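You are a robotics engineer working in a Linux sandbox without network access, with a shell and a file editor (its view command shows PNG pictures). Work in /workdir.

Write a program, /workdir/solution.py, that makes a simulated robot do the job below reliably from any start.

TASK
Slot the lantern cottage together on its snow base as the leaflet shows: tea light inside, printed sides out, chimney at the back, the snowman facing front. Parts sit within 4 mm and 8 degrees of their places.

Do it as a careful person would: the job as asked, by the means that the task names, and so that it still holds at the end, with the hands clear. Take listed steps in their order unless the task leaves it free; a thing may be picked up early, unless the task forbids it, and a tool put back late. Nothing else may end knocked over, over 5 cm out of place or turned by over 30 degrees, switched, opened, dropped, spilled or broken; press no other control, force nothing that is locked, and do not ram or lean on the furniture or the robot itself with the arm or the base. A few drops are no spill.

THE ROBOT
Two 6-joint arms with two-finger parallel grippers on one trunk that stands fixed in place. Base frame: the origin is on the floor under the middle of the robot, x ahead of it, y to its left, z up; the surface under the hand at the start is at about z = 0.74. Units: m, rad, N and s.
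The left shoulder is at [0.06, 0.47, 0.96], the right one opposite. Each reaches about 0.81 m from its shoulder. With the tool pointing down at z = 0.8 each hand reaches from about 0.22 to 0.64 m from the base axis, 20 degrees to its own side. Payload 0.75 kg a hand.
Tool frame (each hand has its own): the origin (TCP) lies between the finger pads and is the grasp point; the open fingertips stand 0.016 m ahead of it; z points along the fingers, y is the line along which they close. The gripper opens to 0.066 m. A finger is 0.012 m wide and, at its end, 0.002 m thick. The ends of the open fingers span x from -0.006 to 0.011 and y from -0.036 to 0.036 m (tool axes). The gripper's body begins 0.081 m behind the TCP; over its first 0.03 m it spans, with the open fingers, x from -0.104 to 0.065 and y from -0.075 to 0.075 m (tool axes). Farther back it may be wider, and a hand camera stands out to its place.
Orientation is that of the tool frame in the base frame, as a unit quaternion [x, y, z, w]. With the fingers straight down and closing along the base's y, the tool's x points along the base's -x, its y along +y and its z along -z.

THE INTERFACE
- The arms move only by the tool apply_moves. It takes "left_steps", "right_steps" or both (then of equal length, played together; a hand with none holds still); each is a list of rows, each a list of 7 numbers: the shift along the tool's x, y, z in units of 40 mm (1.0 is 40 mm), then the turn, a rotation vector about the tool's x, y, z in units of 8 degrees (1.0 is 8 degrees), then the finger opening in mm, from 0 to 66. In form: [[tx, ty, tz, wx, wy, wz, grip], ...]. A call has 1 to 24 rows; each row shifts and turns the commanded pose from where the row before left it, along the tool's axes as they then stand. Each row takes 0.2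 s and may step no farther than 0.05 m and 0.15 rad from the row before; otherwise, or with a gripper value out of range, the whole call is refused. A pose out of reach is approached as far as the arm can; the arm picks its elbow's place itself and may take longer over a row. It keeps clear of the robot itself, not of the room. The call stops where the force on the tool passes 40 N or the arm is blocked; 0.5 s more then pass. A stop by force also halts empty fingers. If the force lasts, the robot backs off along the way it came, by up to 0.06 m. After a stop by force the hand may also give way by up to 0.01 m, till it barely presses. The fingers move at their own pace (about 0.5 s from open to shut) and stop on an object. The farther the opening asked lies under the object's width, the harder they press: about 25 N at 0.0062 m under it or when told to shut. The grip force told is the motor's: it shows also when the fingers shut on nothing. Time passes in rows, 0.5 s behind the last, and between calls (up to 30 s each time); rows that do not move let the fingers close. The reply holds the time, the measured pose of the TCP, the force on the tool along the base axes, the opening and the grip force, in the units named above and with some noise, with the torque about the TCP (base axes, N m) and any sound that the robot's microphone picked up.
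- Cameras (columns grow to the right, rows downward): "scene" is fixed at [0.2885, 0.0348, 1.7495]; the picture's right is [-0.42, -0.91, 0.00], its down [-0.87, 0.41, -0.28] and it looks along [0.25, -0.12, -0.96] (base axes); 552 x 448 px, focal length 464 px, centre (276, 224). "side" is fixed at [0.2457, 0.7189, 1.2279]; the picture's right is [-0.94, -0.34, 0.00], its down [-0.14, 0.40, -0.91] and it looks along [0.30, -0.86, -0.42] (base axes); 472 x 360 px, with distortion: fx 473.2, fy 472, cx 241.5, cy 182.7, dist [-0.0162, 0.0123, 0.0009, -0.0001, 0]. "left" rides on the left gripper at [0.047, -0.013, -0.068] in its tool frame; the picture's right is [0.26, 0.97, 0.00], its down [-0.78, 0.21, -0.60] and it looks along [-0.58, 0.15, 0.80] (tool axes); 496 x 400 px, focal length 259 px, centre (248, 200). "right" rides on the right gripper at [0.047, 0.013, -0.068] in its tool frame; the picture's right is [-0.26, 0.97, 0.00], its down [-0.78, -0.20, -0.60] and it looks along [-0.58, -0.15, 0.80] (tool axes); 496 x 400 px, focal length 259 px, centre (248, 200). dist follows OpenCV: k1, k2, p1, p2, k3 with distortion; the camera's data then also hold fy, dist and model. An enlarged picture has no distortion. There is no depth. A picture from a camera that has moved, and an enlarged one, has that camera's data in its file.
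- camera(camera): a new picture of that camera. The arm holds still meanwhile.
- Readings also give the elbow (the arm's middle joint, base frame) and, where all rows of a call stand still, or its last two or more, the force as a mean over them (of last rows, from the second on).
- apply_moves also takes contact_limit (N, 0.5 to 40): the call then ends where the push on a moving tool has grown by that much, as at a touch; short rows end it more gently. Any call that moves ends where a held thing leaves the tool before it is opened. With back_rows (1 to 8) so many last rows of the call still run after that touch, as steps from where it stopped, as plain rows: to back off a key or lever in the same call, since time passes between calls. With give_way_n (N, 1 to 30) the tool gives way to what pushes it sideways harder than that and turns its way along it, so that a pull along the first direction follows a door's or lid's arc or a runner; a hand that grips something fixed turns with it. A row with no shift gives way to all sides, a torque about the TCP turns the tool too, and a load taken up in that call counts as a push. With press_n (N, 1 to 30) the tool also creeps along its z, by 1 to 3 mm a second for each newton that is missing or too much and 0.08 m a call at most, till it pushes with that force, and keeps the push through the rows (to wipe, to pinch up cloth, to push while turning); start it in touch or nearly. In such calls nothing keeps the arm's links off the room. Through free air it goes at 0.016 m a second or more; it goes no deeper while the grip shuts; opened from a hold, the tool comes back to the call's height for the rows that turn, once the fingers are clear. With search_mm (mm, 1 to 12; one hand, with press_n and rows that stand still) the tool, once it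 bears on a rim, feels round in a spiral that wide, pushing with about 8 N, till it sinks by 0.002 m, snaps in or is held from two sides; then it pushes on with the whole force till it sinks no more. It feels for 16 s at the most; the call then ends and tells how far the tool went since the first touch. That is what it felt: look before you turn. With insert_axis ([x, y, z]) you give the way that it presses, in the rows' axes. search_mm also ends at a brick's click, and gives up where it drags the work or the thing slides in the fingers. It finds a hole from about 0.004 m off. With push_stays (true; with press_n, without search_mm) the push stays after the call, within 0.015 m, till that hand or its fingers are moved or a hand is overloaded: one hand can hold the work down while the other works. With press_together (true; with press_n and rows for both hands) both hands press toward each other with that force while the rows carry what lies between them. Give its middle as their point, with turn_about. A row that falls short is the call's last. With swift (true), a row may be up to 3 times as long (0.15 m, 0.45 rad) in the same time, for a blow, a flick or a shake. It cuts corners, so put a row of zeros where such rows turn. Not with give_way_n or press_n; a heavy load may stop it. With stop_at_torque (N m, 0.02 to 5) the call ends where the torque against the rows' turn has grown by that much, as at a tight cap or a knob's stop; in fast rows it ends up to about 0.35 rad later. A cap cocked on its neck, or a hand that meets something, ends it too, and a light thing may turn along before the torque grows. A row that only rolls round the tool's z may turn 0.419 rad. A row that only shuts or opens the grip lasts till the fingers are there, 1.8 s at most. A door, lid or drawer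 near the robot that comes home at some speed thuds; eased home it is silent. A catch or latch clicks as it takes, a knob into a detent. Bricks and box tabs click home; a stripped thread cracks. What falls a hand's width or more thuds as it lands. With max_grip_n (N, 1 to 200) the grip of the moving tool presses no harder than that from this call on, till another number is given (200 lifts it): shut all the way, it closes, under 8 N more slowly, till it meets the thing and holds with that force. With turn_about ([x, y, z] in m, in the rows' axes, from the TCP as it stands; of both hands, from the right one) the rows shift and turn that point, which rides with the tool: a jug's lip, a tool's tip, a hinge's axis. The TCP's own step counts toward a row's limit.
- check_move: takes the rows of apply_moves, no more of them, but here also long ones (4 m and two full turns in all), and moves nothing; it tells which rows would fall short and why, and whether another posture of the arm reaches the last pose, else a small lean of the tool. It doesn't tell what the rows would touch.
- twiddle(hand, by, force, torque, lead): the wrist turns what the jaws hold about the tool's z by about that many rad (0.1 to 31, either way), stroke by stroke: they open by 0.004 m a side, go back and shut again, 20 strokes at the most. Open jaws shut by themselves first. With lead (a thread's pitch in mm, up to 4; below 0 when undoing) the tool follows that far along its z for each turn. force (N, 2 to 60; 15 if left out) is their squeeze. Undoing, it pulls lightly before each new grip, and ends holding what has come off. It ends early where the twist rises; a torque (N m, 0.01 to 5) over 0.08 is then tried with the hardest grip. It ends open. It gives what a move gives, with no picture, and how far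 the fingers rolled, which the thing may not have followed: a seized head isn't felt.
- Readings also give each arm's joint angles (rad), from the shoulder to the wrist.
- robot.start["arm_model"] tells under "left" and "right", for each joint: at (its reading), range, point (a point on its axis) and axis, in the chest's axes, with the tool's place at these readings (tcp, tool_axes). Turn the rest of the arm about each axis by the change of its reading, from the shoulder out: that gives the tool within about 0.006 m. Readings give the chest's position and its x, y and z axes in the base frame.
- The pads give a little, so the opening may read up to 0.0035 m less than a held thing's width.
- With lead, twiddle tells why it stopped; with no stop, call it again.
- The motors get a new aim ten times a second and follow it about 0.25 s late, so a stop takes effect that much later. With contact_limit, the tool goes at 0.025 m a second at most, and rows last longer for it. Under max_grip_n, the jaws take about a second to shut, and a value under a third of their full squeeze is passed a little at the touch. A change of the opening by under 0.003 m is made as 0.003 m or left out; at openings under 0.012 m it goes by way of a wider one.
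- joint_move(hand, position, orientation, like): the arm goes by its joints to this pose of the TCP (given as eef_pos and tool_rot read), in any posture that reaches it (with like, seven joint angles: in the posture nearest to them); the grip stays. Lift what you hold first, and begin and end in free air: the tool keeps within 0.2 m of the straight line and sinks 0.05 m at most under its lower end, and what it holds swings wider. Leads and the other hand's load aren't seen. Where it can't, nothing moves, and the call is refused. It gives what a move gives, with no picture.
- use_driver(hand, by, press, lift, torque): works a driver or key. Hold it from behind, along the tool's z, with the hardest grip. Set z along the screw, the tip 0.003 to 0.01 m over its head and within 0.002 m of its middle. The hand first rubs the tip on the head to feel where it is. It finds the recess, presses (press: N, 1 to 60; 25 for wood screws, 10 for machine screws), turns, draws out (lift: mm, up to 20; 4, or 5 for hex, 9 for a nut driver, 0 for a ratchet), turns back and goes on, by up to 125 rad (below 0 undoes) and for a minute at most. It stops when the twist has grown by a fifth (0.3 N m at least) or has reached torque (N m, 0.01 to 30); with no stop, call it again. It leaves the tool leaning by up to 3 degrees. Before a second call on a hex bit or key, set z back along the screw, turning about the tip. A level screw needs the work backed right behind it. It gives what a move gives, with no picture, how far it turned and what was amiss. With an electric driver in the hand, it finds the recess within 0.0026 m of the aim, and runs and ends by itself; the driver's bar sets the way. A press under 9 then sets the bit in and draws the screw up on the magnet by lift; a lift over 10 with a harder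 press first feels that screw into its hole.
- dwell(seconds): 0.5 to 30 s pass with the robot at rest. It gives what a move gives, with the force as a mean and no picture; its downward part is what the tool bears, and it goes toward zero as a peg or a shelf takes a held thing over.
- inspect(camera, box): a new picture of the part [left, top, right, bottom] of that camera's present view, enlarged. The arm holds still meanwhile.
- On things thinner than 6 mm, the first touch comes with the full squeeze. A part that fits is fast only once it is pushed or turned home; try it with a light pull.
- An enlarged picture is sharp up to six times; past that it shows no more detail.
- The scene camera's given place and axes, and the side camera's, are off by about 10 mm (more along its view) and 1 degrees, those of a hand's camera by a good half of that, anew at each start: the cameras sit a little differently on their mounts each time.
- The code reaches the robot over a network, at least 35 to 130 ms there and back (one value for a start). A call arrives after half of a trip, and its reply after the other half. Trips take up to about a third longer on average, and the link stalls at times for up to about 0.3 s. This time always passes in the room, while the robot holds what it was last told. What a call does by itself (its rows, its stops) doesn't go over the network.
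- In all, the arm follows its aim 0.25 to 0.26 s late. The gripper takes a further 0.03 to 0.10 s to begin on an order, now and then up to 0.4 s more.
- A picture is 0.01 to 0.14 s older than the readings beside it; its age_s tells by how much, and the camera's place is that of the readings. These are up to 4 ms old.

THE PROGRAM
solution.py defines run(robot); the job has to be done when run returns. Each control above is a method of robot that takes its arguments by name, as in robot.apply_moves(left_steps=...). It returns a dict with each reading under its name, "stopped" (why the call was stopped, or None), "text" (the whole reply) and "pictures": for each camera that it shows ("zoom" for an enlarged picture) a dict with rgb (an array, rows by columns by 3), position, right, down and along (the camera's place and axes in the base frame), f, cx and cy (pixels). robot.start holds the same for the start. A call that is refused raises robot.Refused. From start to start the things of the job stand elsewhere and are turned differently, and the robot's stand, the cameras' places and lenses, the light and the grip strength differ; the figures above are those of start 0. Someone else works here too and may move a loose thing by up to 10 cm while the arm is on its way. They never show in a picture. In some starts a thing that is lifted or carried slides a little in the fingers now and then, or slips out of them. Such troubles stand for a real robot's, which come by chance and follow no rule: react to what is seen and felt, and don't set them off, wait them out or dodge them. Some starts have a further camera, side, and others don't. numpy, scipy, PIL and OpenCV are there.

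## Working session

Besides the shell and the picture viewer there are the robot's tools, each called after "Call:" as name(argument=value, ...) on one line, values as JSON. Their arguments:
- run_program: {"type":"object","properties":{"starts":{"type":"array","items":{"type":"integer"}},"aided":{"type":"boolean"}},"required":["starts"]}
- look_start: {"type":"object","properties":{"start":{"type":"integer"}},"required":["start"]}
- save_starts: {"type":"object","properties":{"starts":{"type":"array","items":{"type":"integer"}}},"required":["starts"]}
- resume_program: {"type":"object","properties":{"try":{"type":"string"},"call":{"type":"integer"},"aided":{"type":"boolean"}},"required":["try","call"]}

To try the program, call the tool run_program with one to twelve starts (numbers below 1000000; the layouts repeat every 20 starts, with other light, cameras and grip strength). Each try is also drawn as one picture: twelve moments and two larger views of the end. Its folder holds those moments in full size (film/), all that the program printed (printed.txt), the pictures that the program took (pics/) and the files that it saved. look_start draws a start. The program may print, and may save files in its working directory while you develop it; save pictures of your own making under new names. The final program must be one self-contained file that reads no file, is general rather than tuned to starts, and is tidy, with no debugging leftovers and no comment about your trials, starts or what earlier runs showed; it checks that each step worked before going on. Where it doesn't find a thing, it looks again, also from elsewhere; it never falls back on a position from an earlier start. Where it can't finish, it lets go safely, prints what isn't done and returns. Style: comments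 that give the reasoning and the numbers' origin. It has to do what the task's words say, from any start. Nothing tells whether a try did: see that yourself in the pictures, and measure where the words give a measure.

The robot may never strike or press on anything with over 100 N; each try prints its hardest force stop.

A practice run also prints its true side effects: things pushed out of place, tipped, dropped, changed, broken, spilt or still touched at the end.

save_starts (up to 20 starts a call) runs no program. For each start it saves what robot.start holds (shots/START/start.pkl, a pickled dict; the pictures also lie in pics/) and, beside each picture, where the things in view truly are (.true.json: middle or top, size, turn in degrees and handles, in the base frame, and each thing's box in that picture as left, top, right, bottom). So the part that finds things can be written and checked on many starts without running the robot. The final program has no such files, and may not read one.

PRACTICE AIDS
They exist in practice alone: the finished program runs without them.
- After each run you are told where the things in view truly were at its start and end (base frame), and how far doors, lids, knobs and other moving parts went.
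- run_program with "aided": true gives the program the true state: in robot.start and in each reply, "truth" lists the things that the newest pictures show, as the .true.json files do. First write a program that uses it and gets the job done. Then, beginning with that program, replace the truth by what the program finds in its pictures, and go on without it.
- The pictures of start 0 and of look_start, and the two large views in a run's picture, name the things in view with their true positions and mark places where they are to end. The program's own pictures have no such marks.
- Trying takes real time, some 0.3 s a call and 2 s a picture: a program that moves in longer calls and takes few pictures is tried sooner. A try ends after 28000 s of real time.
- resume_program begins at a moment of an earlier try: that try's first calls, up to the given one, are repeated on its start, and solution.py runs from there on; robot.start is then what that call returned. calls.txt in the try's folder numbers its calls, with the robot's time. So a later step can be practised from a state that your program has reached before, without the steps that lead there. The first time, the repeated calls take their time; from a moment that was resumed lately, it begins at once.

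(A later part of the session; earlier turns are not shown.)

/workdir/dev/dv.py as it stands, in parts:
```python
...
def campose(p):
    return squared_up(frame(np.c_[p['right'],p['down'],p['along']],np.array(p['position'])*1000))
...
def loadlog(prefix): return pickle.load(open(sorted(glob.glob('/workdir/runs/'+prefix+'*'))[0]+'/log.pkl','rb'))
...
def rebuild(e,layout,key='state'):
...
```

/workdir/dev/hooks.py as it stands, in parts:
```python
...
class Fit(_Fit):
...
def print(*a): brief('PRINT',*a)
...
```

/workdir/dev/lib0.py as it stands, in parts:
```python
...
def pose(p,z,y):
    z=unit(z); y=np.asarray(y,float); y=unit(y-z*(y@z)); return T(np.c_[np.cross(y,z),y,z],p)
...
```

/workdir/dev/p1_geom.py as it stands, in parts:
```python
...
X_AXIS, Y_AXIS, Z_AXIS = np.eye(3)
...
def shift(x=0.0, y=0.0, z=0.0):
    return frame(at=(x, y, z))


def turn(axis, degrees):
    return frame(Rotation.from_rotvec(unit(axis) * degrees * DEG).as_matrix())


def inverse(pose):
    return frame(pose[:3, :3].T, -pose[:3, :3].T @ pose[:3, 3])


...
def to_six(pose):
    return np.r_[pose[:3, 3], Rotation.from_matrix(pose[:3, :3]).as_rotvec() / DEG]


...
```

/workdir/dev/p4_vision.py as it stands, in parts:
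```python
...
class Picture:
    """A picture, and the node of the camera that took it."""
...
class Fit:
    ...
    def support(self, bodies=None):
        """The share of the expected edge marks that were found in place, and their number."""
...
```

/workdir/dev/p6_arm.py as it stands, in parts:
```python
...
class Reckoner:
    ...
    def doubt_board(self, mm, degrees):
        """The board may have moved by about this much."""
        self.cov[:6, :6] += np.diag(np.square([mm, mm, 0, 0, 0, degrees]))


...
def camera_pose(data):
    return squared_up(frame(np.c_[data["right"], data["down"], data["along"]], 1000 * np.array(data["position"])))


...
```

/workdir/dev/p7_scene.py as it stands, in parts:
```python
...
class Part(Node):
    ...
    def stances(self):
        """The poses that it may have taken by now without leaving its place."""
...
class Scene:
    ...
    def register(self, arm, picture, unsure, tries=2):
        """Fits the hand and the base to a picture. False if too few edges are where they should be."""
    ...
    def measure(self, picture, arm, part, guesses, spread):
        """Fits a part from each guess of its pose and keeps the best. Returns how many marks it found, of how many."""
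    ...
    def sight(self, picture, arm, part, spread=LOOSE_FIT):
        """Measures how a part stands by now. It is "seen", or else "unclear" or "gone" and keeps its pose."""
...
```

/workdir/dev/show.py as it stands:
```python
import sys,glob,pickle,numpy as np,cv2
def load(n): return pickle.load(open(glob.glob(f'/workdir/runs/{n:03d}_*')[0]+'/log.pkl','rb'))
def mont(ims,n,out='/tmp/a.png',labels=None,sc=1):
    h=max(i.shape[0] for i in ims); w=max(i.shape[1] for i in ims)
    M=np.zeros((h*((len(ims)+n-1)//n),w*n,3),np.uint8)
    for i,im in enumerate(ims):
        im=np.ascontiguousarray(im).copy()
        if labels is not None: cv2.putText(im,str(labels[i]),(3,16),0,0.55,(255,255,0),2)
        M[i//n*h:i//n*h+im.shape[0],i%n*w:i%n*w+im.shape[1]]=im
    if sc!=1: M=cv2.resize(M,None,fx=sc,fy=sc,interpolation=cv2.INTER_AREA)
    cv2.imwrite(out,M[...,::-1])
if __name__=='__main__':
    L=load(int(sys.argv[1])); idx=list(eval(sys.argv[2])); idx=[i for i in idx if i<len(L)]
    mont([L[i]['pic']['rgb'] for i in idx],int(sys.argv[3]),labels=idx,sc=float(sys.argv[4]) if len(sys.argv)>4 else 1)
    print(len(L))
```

View /tmp/a.png

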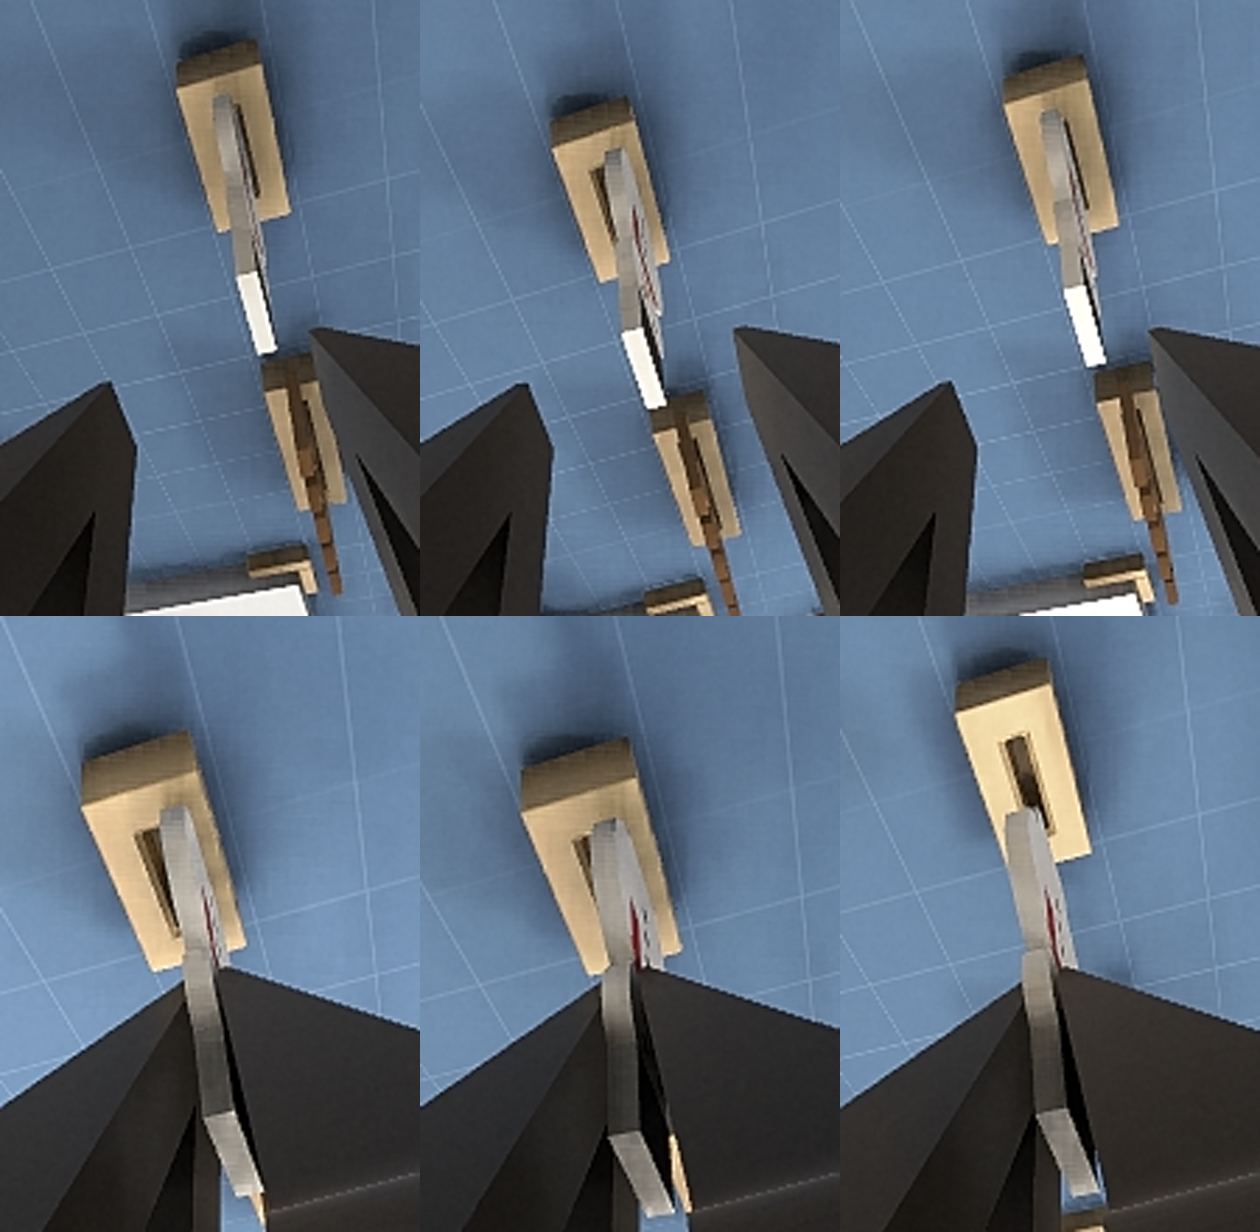

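```bash
cd /workdir && cat > /tmp/t3.py <<'E'
exec(open('/workdir/dev/dv.py').read())
import json
for run,ids in(('036_start1004',(396,400,452,459)),('037_start1004',(421,425))):
    for i in ids:
        d=json.load(open(f'/workdir/runs/{run}/pics/{i}_right.json')); C=camera_pose(d); print(run,i,C[:3,3],to_six(inverse(turn(Z_AXIS,0))@C@inverse(campose(json.load(open('/workdir/runs/036_start1004/pics/396_right.json')))))[3:])
L=loadlog('037_start1004'); e=L[107]
sc,arm,pic=rebuild(e,4,'after'); p=sc.parts['snowman']; H0=arm.hand.pose.copy()
print('hand',to_six(inverse(p.rack@p.grips[0])@H0),[to_six(inverse(p.rack@g)@H0).round(1) for g in p.grips][2:])
for i in (396,452):
    sc,arm,pic=rebuild(e,4,'state'); d=json.load(open(f'/workdir/runs/036_start1004/pics/{i}_right.json')); d['rgb']=cv2.imread(f'/workdir/runs/036_start1004/pics/{i}_right.png')[...,::-1].copy()
    pic=Picture(d,arm.camera)
    if i==452: sc.parts['short fir top'].known=sc.parts['short fir foot'].known=False
    sc.reckoner.doubt_board(6,1); print(sc.register(arm,pic,[p]),'hand',to_six(inverse(H0)@arm.hand.pose)); 
    for st in p.stances():
        k=p.pose; print('   ',sc.measure(pic,arm,p,[st],p.spread),to_six(inverse(p.rack)@p.pose)); p.pose=k
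    print(sc.sight(pic,arm,p,p.spread),to_six(inverse(p.rack)@p.pose))
# board in the jam pictures
for i in (400,459):
    sc,arm,pic=rebuild(L[108],4,'after'); d=json.load(open(f'/workdir/runs/036_start1004/pics/{i}_right.json')); d['rgb']=cv2.imread(f'/workdir/runs/036_start1004/pics/{i}_right.png')[...,::-1].copy()
    pic=Picture(d,arm.camera); best=None; H=arm.hand.pose.copy(); 
    for tilt in (-8,-4,0,4,8):
      for dz in (-28,-22):
        arm.hand.pose=shift(-90,-280,10)@turn(Y_AXIS,tilt)@shift(90,280,dz-10)@H
        f=Fit(pic,[sc.board,sc.base]+arm.tips+arm.roots,{arm.hand:[5,5,5,4,4,4]},(24,16,10,6,3)); s=f.support()
        if best is None or s>best[0]: best=s,arm.hand.pose.copy()
    print(i,best[0],'plate in rack',to_six(inverse(p.rack)@best[1]@p.pose))
E
python3 /tmp/t3.py
```

```text
036_start1004 396 [ 300.2 -517.1  904. ] [0. 0. 0.]
036_start1004 400 [ 291.2 -504.1  882.9] [-0.87  3.56 -0.15]
036_start1004 452 [ 301.8 -542.8  900. ] [-0.81  4.47  0.43]
036_start1004 459 [ 293.1 -527.4  883. ] [-1.33  2.97 -0.05]
037_start1004 421 [ 297.5 -517.2  903.5] [-0.46  0.34  0.1 ]
037_start1004 425 [ 295.1 -506.4  886.9] [-1.03  1.62  0.26]
hand [ 13.55  -2.75 -46.21   0.96 -15.45   0.34] [array([ -3. ,  -2.7, -47.6,   1. ,  -0.4,   0.2]), array([   3. ,    2.7,  -47.6,   -0.7,   -1.6, -179.8]), array([ 29.2,  -2.7, -40.6,   0.9, -30.4,   0.5]), array([ -29.2,    2.7,  -40.6,  -47.1,   -1.4, -173.2])]
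True hand [-1.03 -2.16 -0.71  0.37 -0.48 -0.46]
    (22, 32) [-0.05  0.17  0.05 -0.06  0.3   0.06]
    (23, 33) [-0.45  0.18  0.04 -0.06  0.9   0.07]
    (10, 24) [ 0.37  0.01  0.02 -0.01 -2.58  0.07]
seen [-0.05  0.17  0.05 -0.06  0.3   0.06]
True hand [ 4.13  1.67  4.1  -3.81  0.39  0.75]
    (18, 31) [-0.02  0.07  0.03 -0.01  0.35 -0.  ]
    (18, 28) [-0.44  0.07  0.02 -0.02  0.97 -0.05]
    (9, 28) [-0.07 -0.01 -0.01  0.   -4.77 -0.02]
seen [-0.44  0.07  0.02 -0.02  0.97 -0.05]
400 (0.8430232558139535, 145) plate in rack [-4.51  1.53  0.96  2.81  2.1   0.16]
459 (0.8314606741573034, 148) plate in rack [-2.32 -0.09  0.8   2.45  1.58  0.06]
```

```bash
cd /workdir; wc -l dev/p*.py dev/hooks.py; cat dev/p8_skills.py
```

```text
    74 dev/p1_geom.py
    80 dev/p2_shape.py
   161 dev/p3_model.py
   342 dev/p4_vision.py
    44 dev/p5_link.py
   319 dev/p6_arm.py
   441 dev/p7_scene.py
   400 dev/p8_skills.py
   278 dev/p9_job.py
    13 dev/plot.py
   113 dev/pm.py
   132 dev/hooks.py
  2397 total
# ---------------------------------------------------------------------------------------------
# Handling the parts.
# ---------------------------------------------------------------------------------------------

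MARGIN = 17.0  # kept from everything on the way: the readings' errors and the arm's lag
APPROACH = 45.0  # behind a grip, for the look before it
HOVER = 3.0  # over a slot's mouth for the last look
# After two stalls on a rim the aim is moved about, in steps that the slots' 1 mm chamfers bridge.
OFFSETS = ((0, 0), (0, 0), (0, 1.3), (0, -1.3), (1, 0), (-1, 0), (0, 2.6), (0, -2.6))
FRONT, SIDE = (0, 30, -30, 60, -60, 90, -90), (100, 90, 75, 55, 30)  # a camera's turns toward its arm's side


class Hands:
    """What either hand can do. A step that doesn't work raises Trouble."""

    def __init__(self, scene):
        self.scene, self.rig = scene, scene.rig

    def held(self, arm):
        return [part for part in self.scene.parts.values() if part.parent is arm.hand]

    def route(self, arm, joints, goal, hull, tree, margin):
        """A way that rises as far as the things on it demand, swings over and comes down to the goal, or None."""
        reckoner = self.rig.reckoner
        here = reckoner.hand_at(arm, joints)

        def clear(posture):
            pose = reckoner.hand_at(arm, posture)
            return (headroom(pose, hull) > margin + 5 and room(tree, pose, hull, margin + 1) > margin
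                    and not arm.barred(pose))

        rises = range(0, 260, 15)
        starts = {up: reckoner.joints_for(arm, shift(z=up) @ here, joints) for up in rises}
        ends = {up: arm.posture(shift(z=up) @ goal) for up in rises}
        starts, ends = ({up: posture for up, posture in own.items() if posture is not None and clear(posture)}
                        for own in (starts, ends))
        shares = np.linspace(0, 1, 33)[1:-1][np.argsort(np.arange(1, 32) % 4 > 0, kind="stable")]  # coarse ones first
        for up, down in sorted(itertools.product(starts, ends), key=lambda pair: sum(pair) + 0.2 * max(pair)):
            if all(clear(starts[up] + (ends[down] - starts[up]) * share) for share in shares):
                path = arm.line(shift(z=up) @ here, start=joints) if up else [joints]
                path += arm.swing(path[-1], ends[down])[1:]
                return path + (arm.line(goal, start=path[-1])[1:] if down else [])
        return None

    def travel(self, arm, goal):
        """Brings a hand to a pose, with the gripper and its load clear of everything."""
        held = self.held(arm)
        tree, hull = self.scene.obstacles(held), self.scene.hull(arm, max(arm.opening, arm.grip), held)
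        for margin in (MARGIN, 0.6 * MARGIN):
            path = self.route(arm, arm.joints, goal, hull, tree, margin)
            if path:
                return arm.follow(path)
        raise Trouble(f"there is no clear way for the {arm.side} arm")

    def park(self, arm):
        """Out to its own side, where it hides nothing and the other arm has room."""
        spot = inverse(self.rig.reckoner.board) @ pointing_down(300, arm.link.shoulder[1] * 0.95, BOARD_Z + 230, 0)
        if np.linalg.norm(gap_between(arm.hand.pose, spot)[:3]) > 40:
            self.travel(arm, spot)

    def make_way(self, arm, goal):
        """Parks the other arm if this one is to work near it."""
        other = self.rig.arms[1 - arm.index]
        if (other.hand.pose[1, 3] - goal[1, 3]) * np.sign(other.link.shoulder[1]) < 270:
            self.park(other)

    def vantage(self, arm, point, height, tilt, yaws):
        """A pose from which the camera sees a point clear of the fingers, 15 degrees off the tool's axis."""
        for above, yaw in itertools.product((height, height - 30, height - 60), yaws):
            pose = shift(*point) @ turn(Z_AXIS, yaw) @ turn(Y_AXIS, -tilt) @ pointing_down(0, 0, above, 0)
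            pose = pose @ shift(0.28 * (above + 68) - 47)  # the camera sits at 47 and -68 mm in the tool's frame
            if arm.posture(pose) is not None:
                return pose
        return None

    def view(self, point, height, arms, tilt=0, yaws=FRONT):
        """Brings the nearer camera over a point of the board. Returns its arm, or None if out of reach."""
        world = apply(self.rig.reckoner.board, point)
        for arm in arms or sorted(self.rig.arms, key=lambda arm: np.linalg.norm(arm.link.shoulder - world)):
            pose = self.vantage(arm, point, height, tilt, np.multiply(yaws, -np.sign(arm.link.shoulder[1])))
            if pose is not None:
                self.make_way(arm, pose)
                arm.grip = 0 if self.held(arm) else 66
                self.travel(arm, pose)
                return arm
        return None

    def find(self, part):
        """Looks for a part, first where it was last known to be, also from the side, and then ever farther off."""
        small = part.radius < 15
        last = np.minimum(apply(part.pose, part.middle), (np.inf, np.inf, 45))  # it may have been lost in mid-air
        grid = [np.array([x, y, 0.0]) for x in (-150, -20, 90) for y in np.linspace(-300, 300, 5 if small else 3)]
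        grid.sort(key=lambda spot: np.linalg.norm(spot - last))
        near = [(last, 240, 0, FRONT), (last, 200, 24, SIDE), (last, 200, 24, FRONT)]
        first = part.searches % 3  # if it has to be sought again, then from another side
        views = near[first:] + near[:first] + [(spot, 250, *way) for way in ((0, FRONT), (15, SIDE)) for spot in grid]
        part.known, part.searches, aimed = False, part.searches + 1, False
        while views:
            spot, height, tilt, yaws = views.pop(0)
            arm = self.view(spot, height, None, tilt, yaws)
            if arm is None:
                continue
            picture = self.scene.look(arm, (), spot, 2.3 if small else 1)
            if self.scene.search(picture, arm, part):
                if aimed or picture.inside(picture.project(apply(part.pose, part.corners)), -5).all():
                    return
                views.insert(0, (apply(part.pose, part.middle), 240, 0, FRONT))  # the border cuts it off: aim at it
                part.known, aimed = False, True
        raise Hopeless(f"the {part.name} is nowhere to be seen")

    def choose(self, arm, part, targets, lift):
        """The grip and the target that the arm reaches with the most room around the gripper, or None."""
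        tree, wrist = self.scene.obstacles([part]), arm.wrist.shape.points()
        hulls = self.scene.hull(arm, part.opening), self.scene.hull(arm, part.release)

        def rating(pose, hull, rise, least):
            """Room in mm, less a toll for a twisted or leaning wrist. None if the hand can't be there."""
            fingers = min(room(tree, pose, hull, 12), 12 if headroom(pose, hull) > 0 else -1)
            body = min(room(tree, pose, wrist), headroom(pose, wrist))
            if fingers < least or body < 7:
                return None
            postures = [arm.posture(way) for way in (pose, shift(z=rise) @ pose, pose @ shift(z=-APPROACH * least))]
            if any(joints is None for joints in postures):
                return None
            roll, forearm = postures[0][5], postures[0][3]
            strain = 0.01 * (abs(roll) + abs(roll - arm.joints[5])) + 0.04 * abs(forearm) + 25 * (1 + pose[2, 2])
            return fingers + min(body, 15) + 0.2 * body - strain

        if part.parent is not None:  # it is in a hand already
            grip = inverse(part.pose)
            ratings = [rating(target @ grip, hulls[1], lift, 0) for target in targets]
            options = [(value, k) for k, value in enumerate(ratings) if value is not None and part.parent is arm.hand]
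            return (grip, targets[max(options)[1]]) if options else None
        options = []
        for grip in part.grips:
            first = rating(part.world() @ grip, hulls[0], 60, 1) if (part.world() @ grip)[2, 2] < -0.75 else None
            if first is not None:
                for target in targets:
                    last = rating(target @ grip, hulls[1], lift, 0) if (target @ grip)[2, 2] < 0.1 else None
                    if last is not None:
                        failures = sum(grip is vain for vain in part.vain)
                        options.append((first + last - 30 * failures, len(options), grip, target))
        for _, _, grip, target in sorted(options, reverse=True)[:8]:
            load = np.r_[self.scene.hull(arm, part.width), apply(inverse(grip), part.shape.points())]
            if self.route(arm, arm.posture(part.world() @ grip), shift(z=lift) @ target @ grip, load, tree, MARGIN):
                return grip, target
        return None

    def grasp(self, arm, part, grip):
        """Comes over a part, looks how it stands by now, and shuts the fingers on it."""
        self.make_way(arm, part.world())
        arm.grip = part.opening
        part.vain.append(grip)
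        self.travel(arm, part.world() @ grip @ shift(z=-APPROACH))
        spread = part.spread + (part.freedom(1.5, 2) if part.loose else 0)
        if self.scene.sight(self.scene.look(arm, [part]), arm, part, spread) != "seen":
            raise Lost(f"the {part.name} isn't where it was")
        part.vain.pop()
        goal = part.world() @ grip
        arm.follow(arm.line(goal, 10))
        miss = gap_between(arm.hand.pose, goal)
        if np.abs(miss[:2]).max() > 1.8 or abs(miss[2]) > 2.5:
            arm.settle(np.zeros(3), goal[:3, 3], 1.4, 3)
        arm.set_grip(0)
        part.attach(arm.hand)
        # The pads square it up and centre it; it keeps what they leave free.
        part.pose = to_pose(to_six(part.pose @ grip) * [1, 0, 1, 0, 1, 0]) @ inverse(grip)
        part.placed = False

    def take(self, arm, part, grip):
        """Lifts a part out of its rack or off the board, and sees how it sits in the fingers."""
        if part.parent is None:
            self.grasp(arm, part, grip)
            arm.follow(arm.line(shift(z=30) @ arm.hand.pose, 8))
        self.check_hold(arm, part, fresh=True)

    def recover(self, part, lost):
        """After a trouble: backs the hands off whatever they were at, and sees whether the part is still held."""
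        for arm in self.rig.arms:
            if arm.hand.pose[2, 3] < 140 and arm.posture(shift(z=50) @ arm.hand.pose) is not None:
                arm.relax()
                self.back_off(arm)
            if part.parent is arm.hand:
                try:
                    self.check_hold(arm, part, fresh=True)
                    lost = False
                except Lost:
                    arm.set_grip(66)
                    part.attach(None)
                    lost = True
        part.known = part.known and not lost

    def check_hold(self, arm, part, point=None, fresh=False):
        """Measures the held part, with a close look at a point if one is given.

        It may slide and turn between the pads; across them it stays as first seen.
        """
        carry, pads = adjoint(inverse(part.pose)), shift(z=FINGERTIP / 2)
        sigmas = [1.5, 0.3, 2, 0.4, 1.5, 0.5] if fresh else [1.5, 0.15, 2, 0.2, 2 + 2 * part.knocked, 0.2]
        slips = [np.eye(4), shift(*arm.hand.pose[2, :3] * -6)]
        slips += [pads @ turn(Y_AXIS, angle) @ inverse(pads) for angle in (5, -5) if part.knocked]
        picture = self.scene.look(arm, [part], point, 1 if point is None else part.zoom)
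        found, expected = self.scene.measure(picture, arm, part, [slip @ part.pose for slip in slips],
                                             carry @ np.diag(np.square(sigmas)) @ carry.T)
        part.knocked = False
        # The opening tells of a wide part; a plate is no thicker than the pads give.
        if not (abs(arm.opening - part.width + 1.5) < 3.5 if part.width > 6 else found > min(0.35 * expected, 14)):
            raise Lost(f"the {part.name} isn't in the hand")

    def let_go(self, arm, part):
        """Opens the fingers, first easing the push on a part that bears on something, and backs off."""
        if not part.drop:
            arm.relax()
        arm.set_grip(part.release)
        part.attach(None)
        self.back_off(arm)

    def back_off(self, arm):
        arm.follow(arm.line(shift(z=50) @ arm.hand.pose, 14))

    def lower(self, arm, point, floor, reach):
        """Sinks the hand until a point of it is at the floor or stalls. True if within reach of the floor."""
        def left():
            return apply(arm.hand.pose, point)[2] - floor

        owed = 0.0  # commanded but not gone, which presses with about 1.5 N a mm
        while left() > 1 and owed < (3 if left() < reach else 6):
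            before = left()
            step = min(before + 1.5, 9 if owed < 3 else 3)
            arm.sink(point, step)
            owed = max(owed + step - (before - left()), 0)
        return left() < reach

    def ease_in(self, arm, point, gate, floor):
        """Sinks a point of the hand through a gate with hardly a push. False if it stalls on the rim."""
        def depth():
            return gate - apply(arm.hand.pose, point)[2]

        arm.dip(point, 3.2 - depth())
        for short_of in (-0.8, -0.8, 2.6):  # the shoulder may stick at first; on the rim it gets one push only
            if depth() < short_of:
                arm.dip(point, 2.2)
        if 1.7 < depth() < gate - floor - 1.5:  # a chamfer lets it go 1.3 mm in vain
            arm.sink(point, gate - floor - depth())
        return depth() > 2.6

    def feel_depth(self, arm, part, beside):
        """Touches down beside a slot, to feel how deep the held plate sits in the fingers."""
        point = apply(part.pose, part.lead)
        arm.settle(point, beside + (HOVER + 3) * Z_AXIS, 1.5, 2)
        self.lower(arm, point, beside[2] - TAB, 0)
        part.pose = inverse(arm.hand.pose) @ shift(z=beside[2] - apply(arm.hand.pose, point)[2]) @ part.world()

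    def seat(self, arm, part, place, gates):
        """Lowers the held part through the gates until it sits at the place, and lets go."""
        def above(height):
            return shift(z=height) @ place.world() @ inverse(part.pose)

        def check_support():
            if isinstance(place.parent, Part) and not self.scene.check(arm, place.parent):
                raise Trouble(f"the {place.parent.name} has left its place")

        def lift(height):
            rise = height + HOVER + 4 - apply(part.world(), part.lead)[2]
            if part.drop:
                arm.dip(apply(part.pose, part.lead), -rise - 2)
            else:
                arm.follow(arm.line(shift(z=rise) @ arm.hand.pose, 4), learn=False)

        self.make_way(arm, place.world())
        wall = "wall" in part.name
        entry = max(gates[0], GABLE[1][1] * wall)  # a wall must first pass the gables
        self.travel(arm, above(entry + 13))
        self.check_hold(arm, part)
        check_support()
        path = arm.line(above(entry + HOVER + 3), 6)
        if entry > gates[0]:
            path += arm.line(above(gates[0] + HOVER + 3), 8, path[-1])[1:]
        arm.follow(path)
        for gate, stop in zip(gates, [gate + HOVER + 3 for gate in gates[1:]] + [part.drop]):
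            for attempt, offset in enumerate(OFFSETS):
                for _ in range(3):  # the hand turns with the part if that has turned in the fingers
                    mouth = apply(place.world(), part.lead + gate * Z_AXIS)
                    # The look takes in the part's near corner, too.
                    self.check_hold(arm, part, mouth + (arm.camera.world()[:3, 3] - mouth) * [0.3, 0.3, 0])
                    if abs(to_six(inverse(place.world()) @ part.world())[3]) < 2.5:
                        break
                    arm.follow(arm.line(above(gate + HOVER + 3), 4))
                point, way = apply(part.pose, part.lead), gate - stop
                arm.settle(point, apply(place.world(), part.lead + (*offset, gate + HOVER)), 0.6 if part.drop else 0.8)
                # A plate that stalls on the rim may read as 4 mm deep, so it has to get 6 mm in.
                if (self.ease_in(arm, point, mouth[2], mouth[2] - way) if part.drop
                        else self.lower(arm, point, mouth[2] - way, max(min(way - 6, way / 2), 2.5))):
                    break
                part.knocked = True
                lift(mouth[2])
                if attempt == 0 and gate <= RACK_DEPTH and not part.loose:  # a wall keeps between the gables
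                    self.feel_depth(arm, part, apply(place.world(), part.lead + (5 if wall else -5, 0, gate)))
                    lift(mouth[2])
                check_support()
            else:
                raise Trouble(f"the {part.name} doesn't go in")
        self.stand(arm, part, place.world())

    def stand(self, arm, part, target):
        """Lets go of a part that sits at the target; a plate that isn't as it should lean is tipped so first."""
        target = target @ turn(Y_AXIS, -part.slant)
        if not part.loose and abs(to_six(inverse(target) @ part.world())[4]) > 1.2:
            lifted = shift(z=part.world()[2, 3] - target[2, 3] + 0.5)
            arm.follow(arm.line(lifted @ target @ inverse(part.pose), 3), learn=False)
        self.let_go(arm, part)
        part.pose, part.spread = target, np.diag(np.square(SLOTTED))

    def set_down(self, arm, part, target):
        """Puts the held part down on a free place of the board."""
        self.make_way(arm, target)
        self.travel(arm, shift(z=20) @ target @ inverse(part.pose))
        self.check_hold(arm, part)
        arm.follow(arm.line(shift(z=5) @ target @ inverse(part.pose), 6))
        self.lower(arm, np.zeros(3), arm.hand.pose[2, 3] - headroom(part.world(), part.corners), 3)
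        self.let_go(arm, part)
        part.known = False  # it is to be seen afresh how it came to rest

    def rack_grip(self, arm, move):
        """Where this hand holds the board while it slides: at one of the racks, clear of the parts."""
        options, hull = [], self.scene.hull(arm, 30)
        everything = self.scene.obstacles([self.scene.board])
        for name, (x, y, width) in RACKS.items():
            if y * arm.link.shoulder[1] < 0:
                continue
            part = self.scene.parts[name]
            others = everything if part.placed else self.scene.obstacles([self.scene.board, part])
            for yaw, lean in itertools.product((90, -90), (0, 12, 24)):
                tips = shift(x, y + np.sign(y) * width / 4 * (lean > 0), 4) @ turn(X_AXIS, -lean * np.sign(y))
                grip = tips @ pointing_down(0, 0, FINGERTIP, yaw)
                postures = [arm.posture(place @ grip @ shift(z=-back))
                            for place in (np.eye(4), move) for back in (0, 90)]
                if all(joints is not None for joints in postures):
                    space = min(room(others, grip, hull), room(everything, grip, arm.wrist.shape.points()), 18)
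                    # Racks far apart steer best, and near the board's middle line they twist it least.
                    liking = abs(y) / 40 - abs(x + 20) / 50 - lean / 8 - abs(postures[0][5]) / 100
                    if space > 4:
                        options.append((space + liking, len(options), grip))
        if not options:
            raise Trouble(f"the {arm.side} hand reaches no rack to slide the board by")
        return max(options)[2]

    def slide(self, goal):
        """Slides the board to a pose in the base frame, with a rack in each hand."""
        reckoner, arms = self.rig.reckoner, self.rig.arms
        grips = {arm: self.rack_grip(arm, inverse(reckoner.board) @ goal) for arm in arms}
        for arm in sorted(arms, key=lambda arm: abs(arm.hand.pose[1, 3])):  # the one over the middle first
            arm.grip = 32
            self.travel(arm, grips[arm] @ shift(z=-75))
            self.scene.look(arm)
        self.rig.together({arm: arm.line(grips[arm] @ shift(z=-12), 14) for arm in arms})
        self.rig.together({arm: arm.line(grips[arm], 4) for arm in arms})
        self.rig.set_grips(0)
        holds = {arm: arm.hand.pose.copy() for arm in arms}

        def moved():
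            """How the board has moved, as the fingertips tell."""
            (a, b), (c, d) = ([apply(pose, [0, 0, FINGERTIP - 5]) for pose in poses]
                              for poses in (holds.values(), [arm.hand.pose for arm in arms]))
            rot = turn(Z_AXIS, wrap(heading(d - c) - heading(b - a)))
            return shift(*((c + d) / 2 - apply(rot, (a + b) / 2))[:2]) @ rot

        # The soft joints trail their aims under the board's drag, so each leg leads by what the last lacked.
        whole = gap_between(np.eye(4), inverse(reckoner.board) @ goal) * [1, 1, 0, 0, 0, 1]
        legs = int(np.linalg.norm(whole[:2]) / 80) + 1
        leads = {arm: arm.sag.copy() for arm in arms}
        paths = {arm: [arm.joints] for arm in arms}
        try:
            for leg in range(legs + 2):
                shares = np.linspace(min(leg / legs, 1), min((leg + 1) / legs, 1), 8 if leg < legs else 4)[1:]
                rows = {}
                for arm in arms:
                    path = paths[arm] = paths[arm][-1:]
                    for share in shares:
                        path.append(reckoner.joints_for(arm, to_pose(whole * share) @ holds[arm], path[-1]))
                        if path[-1] is None:
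                            raise Trouble(f"the {arm.side} arm can't follow the board")
                    lag = arm.lag()
                    rows[arm] = arm.rows_to([arm.link.forward(joints + lag + (leads[arm] - lag) * min(k / 3, 1))[0]
                                             for k, joints in enumerate(path) if k])
                self.rig.play(rows)
                for arm in arms:
                    leads[arm] = arm.sag + np.clip(leads[arm] - arm.sag + 0.6 * (paths[arm][-1] - arm.joints), -6, 6)
                if leg >= legs - 1 and np.abs(to_six(moved()) - whole).max() < 6:
                    break
        finally:
            self.rig.play({arm: arm.rows_to([arm.link.forward(arm.joints + arm.sag)[0]] * 2) for arm in arms})
            reckoner.board = reckoner.board @ moved()
            reckoner.doubt_board(4, 0.7)
            self.rig.set_grips(32)
            self.rig.together({arm: arm.line(arm.hand.pose @ shift(z=-85), 16) for arm in arms})
        for arm in arms:
            self.scene.look(arm)
```

```bash
cd /workdir; cat dev/p9_job.py
```

```text
# ---------------------------------------------------------------------------------------------
# The job. Neither arm reaches both its racks and the far slots with the tool upright, so the
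# board is slid toward the arm at work, and back to its place at the end.
# ---------------------------------------------------------------------------------------------

LOOSE = {"roof": (-110, 230, 0), "tea light": (-110, 170, 0), "chimney": (-135, -80, 0)}  # where to look first


class Job:
    """The stages of the job. Each goes by what the scene shows, so any of them can be taken up again."""

    def __init__(self, robot):
        self.rig = Rig(robot, shift(z=BOARD_Z))
        self.scene = Scene(self.rig)
        self.hands, self.parts = Hands(self.scene), self.scene.parts
        self.house, self.garden = list(self.parts.values())[:7], list(self.parts.values())[7:]
        self.surveyed = False

    def locate_board(self):
        """Finds the board roughly; if the first pictures don't show it, in new ones with the arms elsewhere."""
        board = find_board(self.rig.robot.start["pictures"].values())
        for aside in (230, 400):
            if board is None:
                self.rig.together({arm: arm.swing(arm.joints, arm.posture(pointing_down(
                    360, aside * np.sign(arm.link.shoulder[1]), 310, 0))) for arm in self.rig.arms})
                board = find_board([self.rig.robot.camera(camera=name)["pictures"][name]
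                                    for name in self.rig.robot.start["pictures"]])
        if board is None:
            raise Trouble("the board is nowhere to be seen")
        self.rig.reckoner.board = self.rig.home = board
        for arm in self.rig.arms:
            arm.hand.pose = self.rig.reckoner.hand_at(arm, arm.joints)

    def survey(self):
        """Calibrates both cameras, and finds the board's exact place and the loose parts."""
        self.locate_board()
        for name, spot in LOOSE.items():
            self.parts[name].pose = shift(*spot)
        for arm, spot, names in ((self.rig.left, (-125, 200, 0), ("roof", "tea light")),
                                 (self.rig.right, (-135, -90, 0), ("chimney",))):
            for height in (250, 200):
                self.hands.view(spot, height, [arm])
                if self.scene.calibrate(arm):
                    break
            else:
                raise Trouble(f"the {arm.side} fingers aren't seen")
            picture = self.scene.look(arm)
            if "chimney" in names:
                picture = self.scene.snap(arm, spot, 2.3)
            for name in names:
                self.scene.search(picture, arm, self.parts[name])
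        self.rig.home, self.surveyed = self.rig.reckoner.board, True

    def persist(self, done, attempt, part, tries=6):
        """Makes attempts at a part until done says so; after a trouble the hands back off and look."""
        for _ in range(tries):
            if done():
                return
            try:
                attempt()
            except Trouble as trouble:
                print(f"{part.name}: {trouble}")
                self.hands.recover(part, isinstance(trouble, Lost))
        if not done():
            raise Trouble(f"the {part.name} doesn't get to its place")

    def free_places(self, part):
        """Sets of poses in which a part can be put down at the board's front left, the nearest first."""
        tree, lean = self.scene.obstacles([part]), part.world()[2, 2]
        # Upright parts stay so. An upturned chimney is let go tipped over so far that it falls on its side.
        rest = part.grounded(turn(Y_AXIS, 0 if lean > 0.7 else 90 if lean > -0.7 else 110))
        spots = itertools.product((-120, -105, -90), range(-110, 291, 20))
        for x, y in sorted(spots, key=lambda spot: np.linalg.norm(spot - part.world()[:2, 3])):
            poses = [shift(x, y) @ turn(Z_AXIS, yaw) @ rest @ turn(Z_AXIS, roll)
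                     for yaw in range(0, 360, 90) for roll in range(0, 360, 90 if lean < 0.7 else 360)]
            yield [pose for pose in poses if on_board(apply(pose, part.corners), -8).all()
                   and room(tree, pose, part.shape.points()) > 16]

    def put_aside(self, part):
        """Puts a part down on a free place of the board, with the nearer hand that can."""
        world = apply(self.rig.reckoner.board, part.world()[:3, 3])
        arms = sorted(self.rig.arms, key=lambda arm: np.linalg.norm(arm.link.shoulder - world))
        for poses in filter(None, self.free_places(part)):
            for arm in arms:
                plan = self.hands.choose(arm, part, poses, 40)
                if plan:
                    self.hands.take(arm, part, plan[0])
                    self.hands.set_down(arm, part, plan[1])
                    part.awkward = False
                    return
        if part.parent is None:  # with the board where it was, both hands reach more of it
            self.return_board()
        raise Lost(f"no hand can put the {part.name} on the board")

    def gather(self, part, lower_than=np.inf):
        """Sees that a part is found, and that a loose one rides along on the board and isn't on its head."""
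        def done():
            bottom = apply(part.pose, part.corners)[:, 2].min()
            handy = -4 < bottom < lower_than and part.pose[2, 2] > -0.7 and not part.awkward
            return part.known and part.parent is None and (handy or part.placed or not part.loose)

        self.persist(done, lambda: self.put_aside(part) if part.known else self.hands.find(part), part)

    def bring_board(self, arm):
        """Slides the board as little as will let the arm carry the parts that it has yet to put in."""
        # The roof and the chimney may have to come off again. The height is that of the tool with the tallest load.
        own, height = ((self.house, 190), (self.garden, 240))[arm.index]
        parts = [part for part in own if not part.placed or part in self.house[5:]]
        spots = np.array([pose[:3, 3] for part in parts for pose in (part.pose, part.footing() @ part.goals[0])])
        reach = np.sqrt(STRETCH ** 2 - (BOARD_Z + height - WRIST[2] - arm.link.shoulder[2]) ** 2) - 8

        def excess(board):
            return np.linalg.norm((apply(board, spots) - arm.link.shoulder)[:, :2], axis=1).max() - reach

        def cost(board):
            cramped = TRUNK_FRONT + 95 - apply(board, spots)[:, 0].min()  # the wrist needs that much room
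            return 50 * max(excess(board), 0) + 3 * max(cramped, 0) + np.linalg.norm((board - home)[:2, 3])

        home = self.rig.home
        if parts and excess(self.rig.reckoner.board) > 4:
            # The leaflet stands just behind the board, which may overhang the table's front by a fifth.
            pulls = [pull for pull in range(20, 116, 5) if pull == 20 or home[0, 3] - pull >= 395]
            places = [shift(-pull, aside) @ home for pull in pulls for aside in range(-240, 251, 5)]
            self.hands.slide(min(places, key=cost))

    def empty_hands(self):
        """A held plate goes back into its rack; a loose part, or a plate that won't go in, onto the board."""
        for arm in self.rig.arms:
            for part in self.hands.held(arm):
                def empty():
                    return part.parent is None

                try:
                    if not part.loose:
                        self.persist(empty, lambda: self.hands.seat(arm, part, Node(part.rack), [RACK_DEPTH]), part, 2)
                except Trouble as trouble:
                    print(trouble)
                self.persist(empty, lambda: self.put_aside(part), part, 2)

    def install(self, arm, part):
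        """Puts a part in its place and sees that it sits, unless what it is to stand on isn't there."""
        def done():
            return part.placed or isinstance(part.support, Part) and not part.support.placed

        def attempt():
            if part.parent is None and (part.awkward or not part.known):
                self.gather(part)
                return self.bring_board(arm)
            leaning = not part.loose and part.parent is None and np.abs(part.error()[:3] / [6, 6, 2]).max() < 1
            targets = [part.support.world() @ goal for goal in part.goals]
            plan = self.hands.choose(arm, part, targets, 0 if leaning else part.gates[0] + 25)
            if plan is None:
                self.empty_hands()
                part.awkward = part.loose
                raise Lost(f"the {arm.side} arm can't bring the {part.name} to its place")
            if leaning:
                self.hands.grasp(arm, part, plan[0])
                self.hands.stand(arm, part, plan[1])
            else:
                place = Node(plan[1])
                place.attach(part.support)
                self.hands.take(arm, part, plan[0])
                self.hands.seat(arm, part, place, part.gates)
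            self.scene.check(arm, part, self.house[1:3] * ("wall" in part.name))

        self.persist(done, attempt, part, 8)
        self.empty_hands()

    def review(self, parts, arms=None):
        """Looks at the house from the side, which shows how its plates lean. True if these parts sit well."""
        middle = (RING_X, 0, 45)
        doubted = {part: "unclear" for part in parts if part.placed}
        # From square to the side, both gables' edges show against the snow. A doubt gets a second view.
        for height, tilt in ((190, 24), (160, 32)):
            arm = self.hands.view(middle, height, arms, tilt, SIDE) if doubted else None
            if arm is None:
                continue
            whole, close = self.scene.look(arm), self.scene.snap(arm, middle, 2.4)
            for part in list(doubted):
                doubted[part] = self.scene.sight(close if part in self.house else whole, arm, part,
                                                 SLOTTED if "gable" in part.name else LOOSE_FIT)
                if part.sits() and doubted[part] != "gone":
                    del doubted[part]
        for part, verdict in doubted.items():
            part.known = verdict != "gone"
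            part.placed = part.known and part.sits()
        return all(part.placed for part in parts)

    def build_house(self):
        """Tea light, gables, walls, roof and chimney. The roof goes on only once the plates stand well."""
        arm, (light, *gables), walls, (roof, chimney) = self.rig.left, self.house[:3], self.house[3:5], self.house[5:]

        def set_gables(slant):
            for gable in gables:
                gable.slant = slant
                gable.placed = gable.placed and gable.sits()
                self.install(arm, gable)

        for part in self.house:
            self.gather(part)
        self.bring_board(arm)
        for part in (chimney, roof):  # they come off again if they or what is under them are amiss
            if not all(under.placed for under in self.house[:self.house.index(part) + 1]):
                part.placed = False
                self.gather(part, 30)
        self.install(arm, light)
        for _ in range(3):
            if roof.placed:
                break
            for wall in walls:
                if not wall.placed:
                    set_gables(SLANT)  # upright, they would leave it only 1 mm at each end
                    self.install(arm, wall)
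            set_gables(0.0)
            if self.review(gables + walls, [arm]):
                self.install(arm, roof)
        self.install(arm, chimney)
        self.review(gables + [roof, chimney], [arm])

    def build_garden(self):
        """The firs' feet and tops, the snowman and the fence; then a look whether the house still stands."""
        self.bring_board(self.rig.right)
        for part in self.garden:
            self.install(self.rig.right, part)
        self.review(self.house[1:3] + self.house[5:] + self.garden, [self.rig.right])

    def return_board(self):
        """Slides the board back, to a little short of where it lay, so that it can't run into the leaflet's stand."""
        place = shift(-15) @ self.rig.home
        if np.linalg.norm((place - self.rig.reckoner.board)[:2, 3]) > 20:
            self.hands.slide(place)

    def advance(self):
        """Does the first stage that is still open. True once the finished cottage has passed a last look."""
        self.empty_hands()
        if not self.surveyed:
            self.survey()
        elif not all(part.placed for part in self.house):
            self.build_house()
        elif not all(part.placed for part in self.garden):
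            self.build_garden()
        else:
            self.return_board()
            return self.review(self.house[5:] + self.garden)
        return False

    def build(self):
        """Goes through the stages; after a trouble the open one is begun afresh, three times at most."""
        troubles = 0
        for _ in range(14):  # four stages, if nothing has to be done again
            try:
                if self.advance():
                    return
            except Trouble as trouble:
                troubles += 1
                if troubles > 3:
                    raise
                print(trouble)

    def wind_up(self):
        """Leaves nothing in the hands, the board where it was, and the arms clear."""
        steps = [self.empty_hands, self.return_board] if self.surveyed else []
        for step in steps + [lambda arm=arm: self.hands.park(arm) for arm in self.rig.arms]:
            try:
                step()
            except Exception as error:  # the later steps are still worth doing
                print(f"While winding up: {error}")


def run(robot):
    job = Job(robot)
    try:
        job.build()
    except Exception as error:  # whatever it is, the hands are to let go safely
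        print(f"Giving up: {error}")
    job.wind_up()
    missing = [name for name, part in job.parts.items() if not part.placed]
    print(f"Not in place: {', '.join(missing)}." if missing else "The cottage is built.")
```

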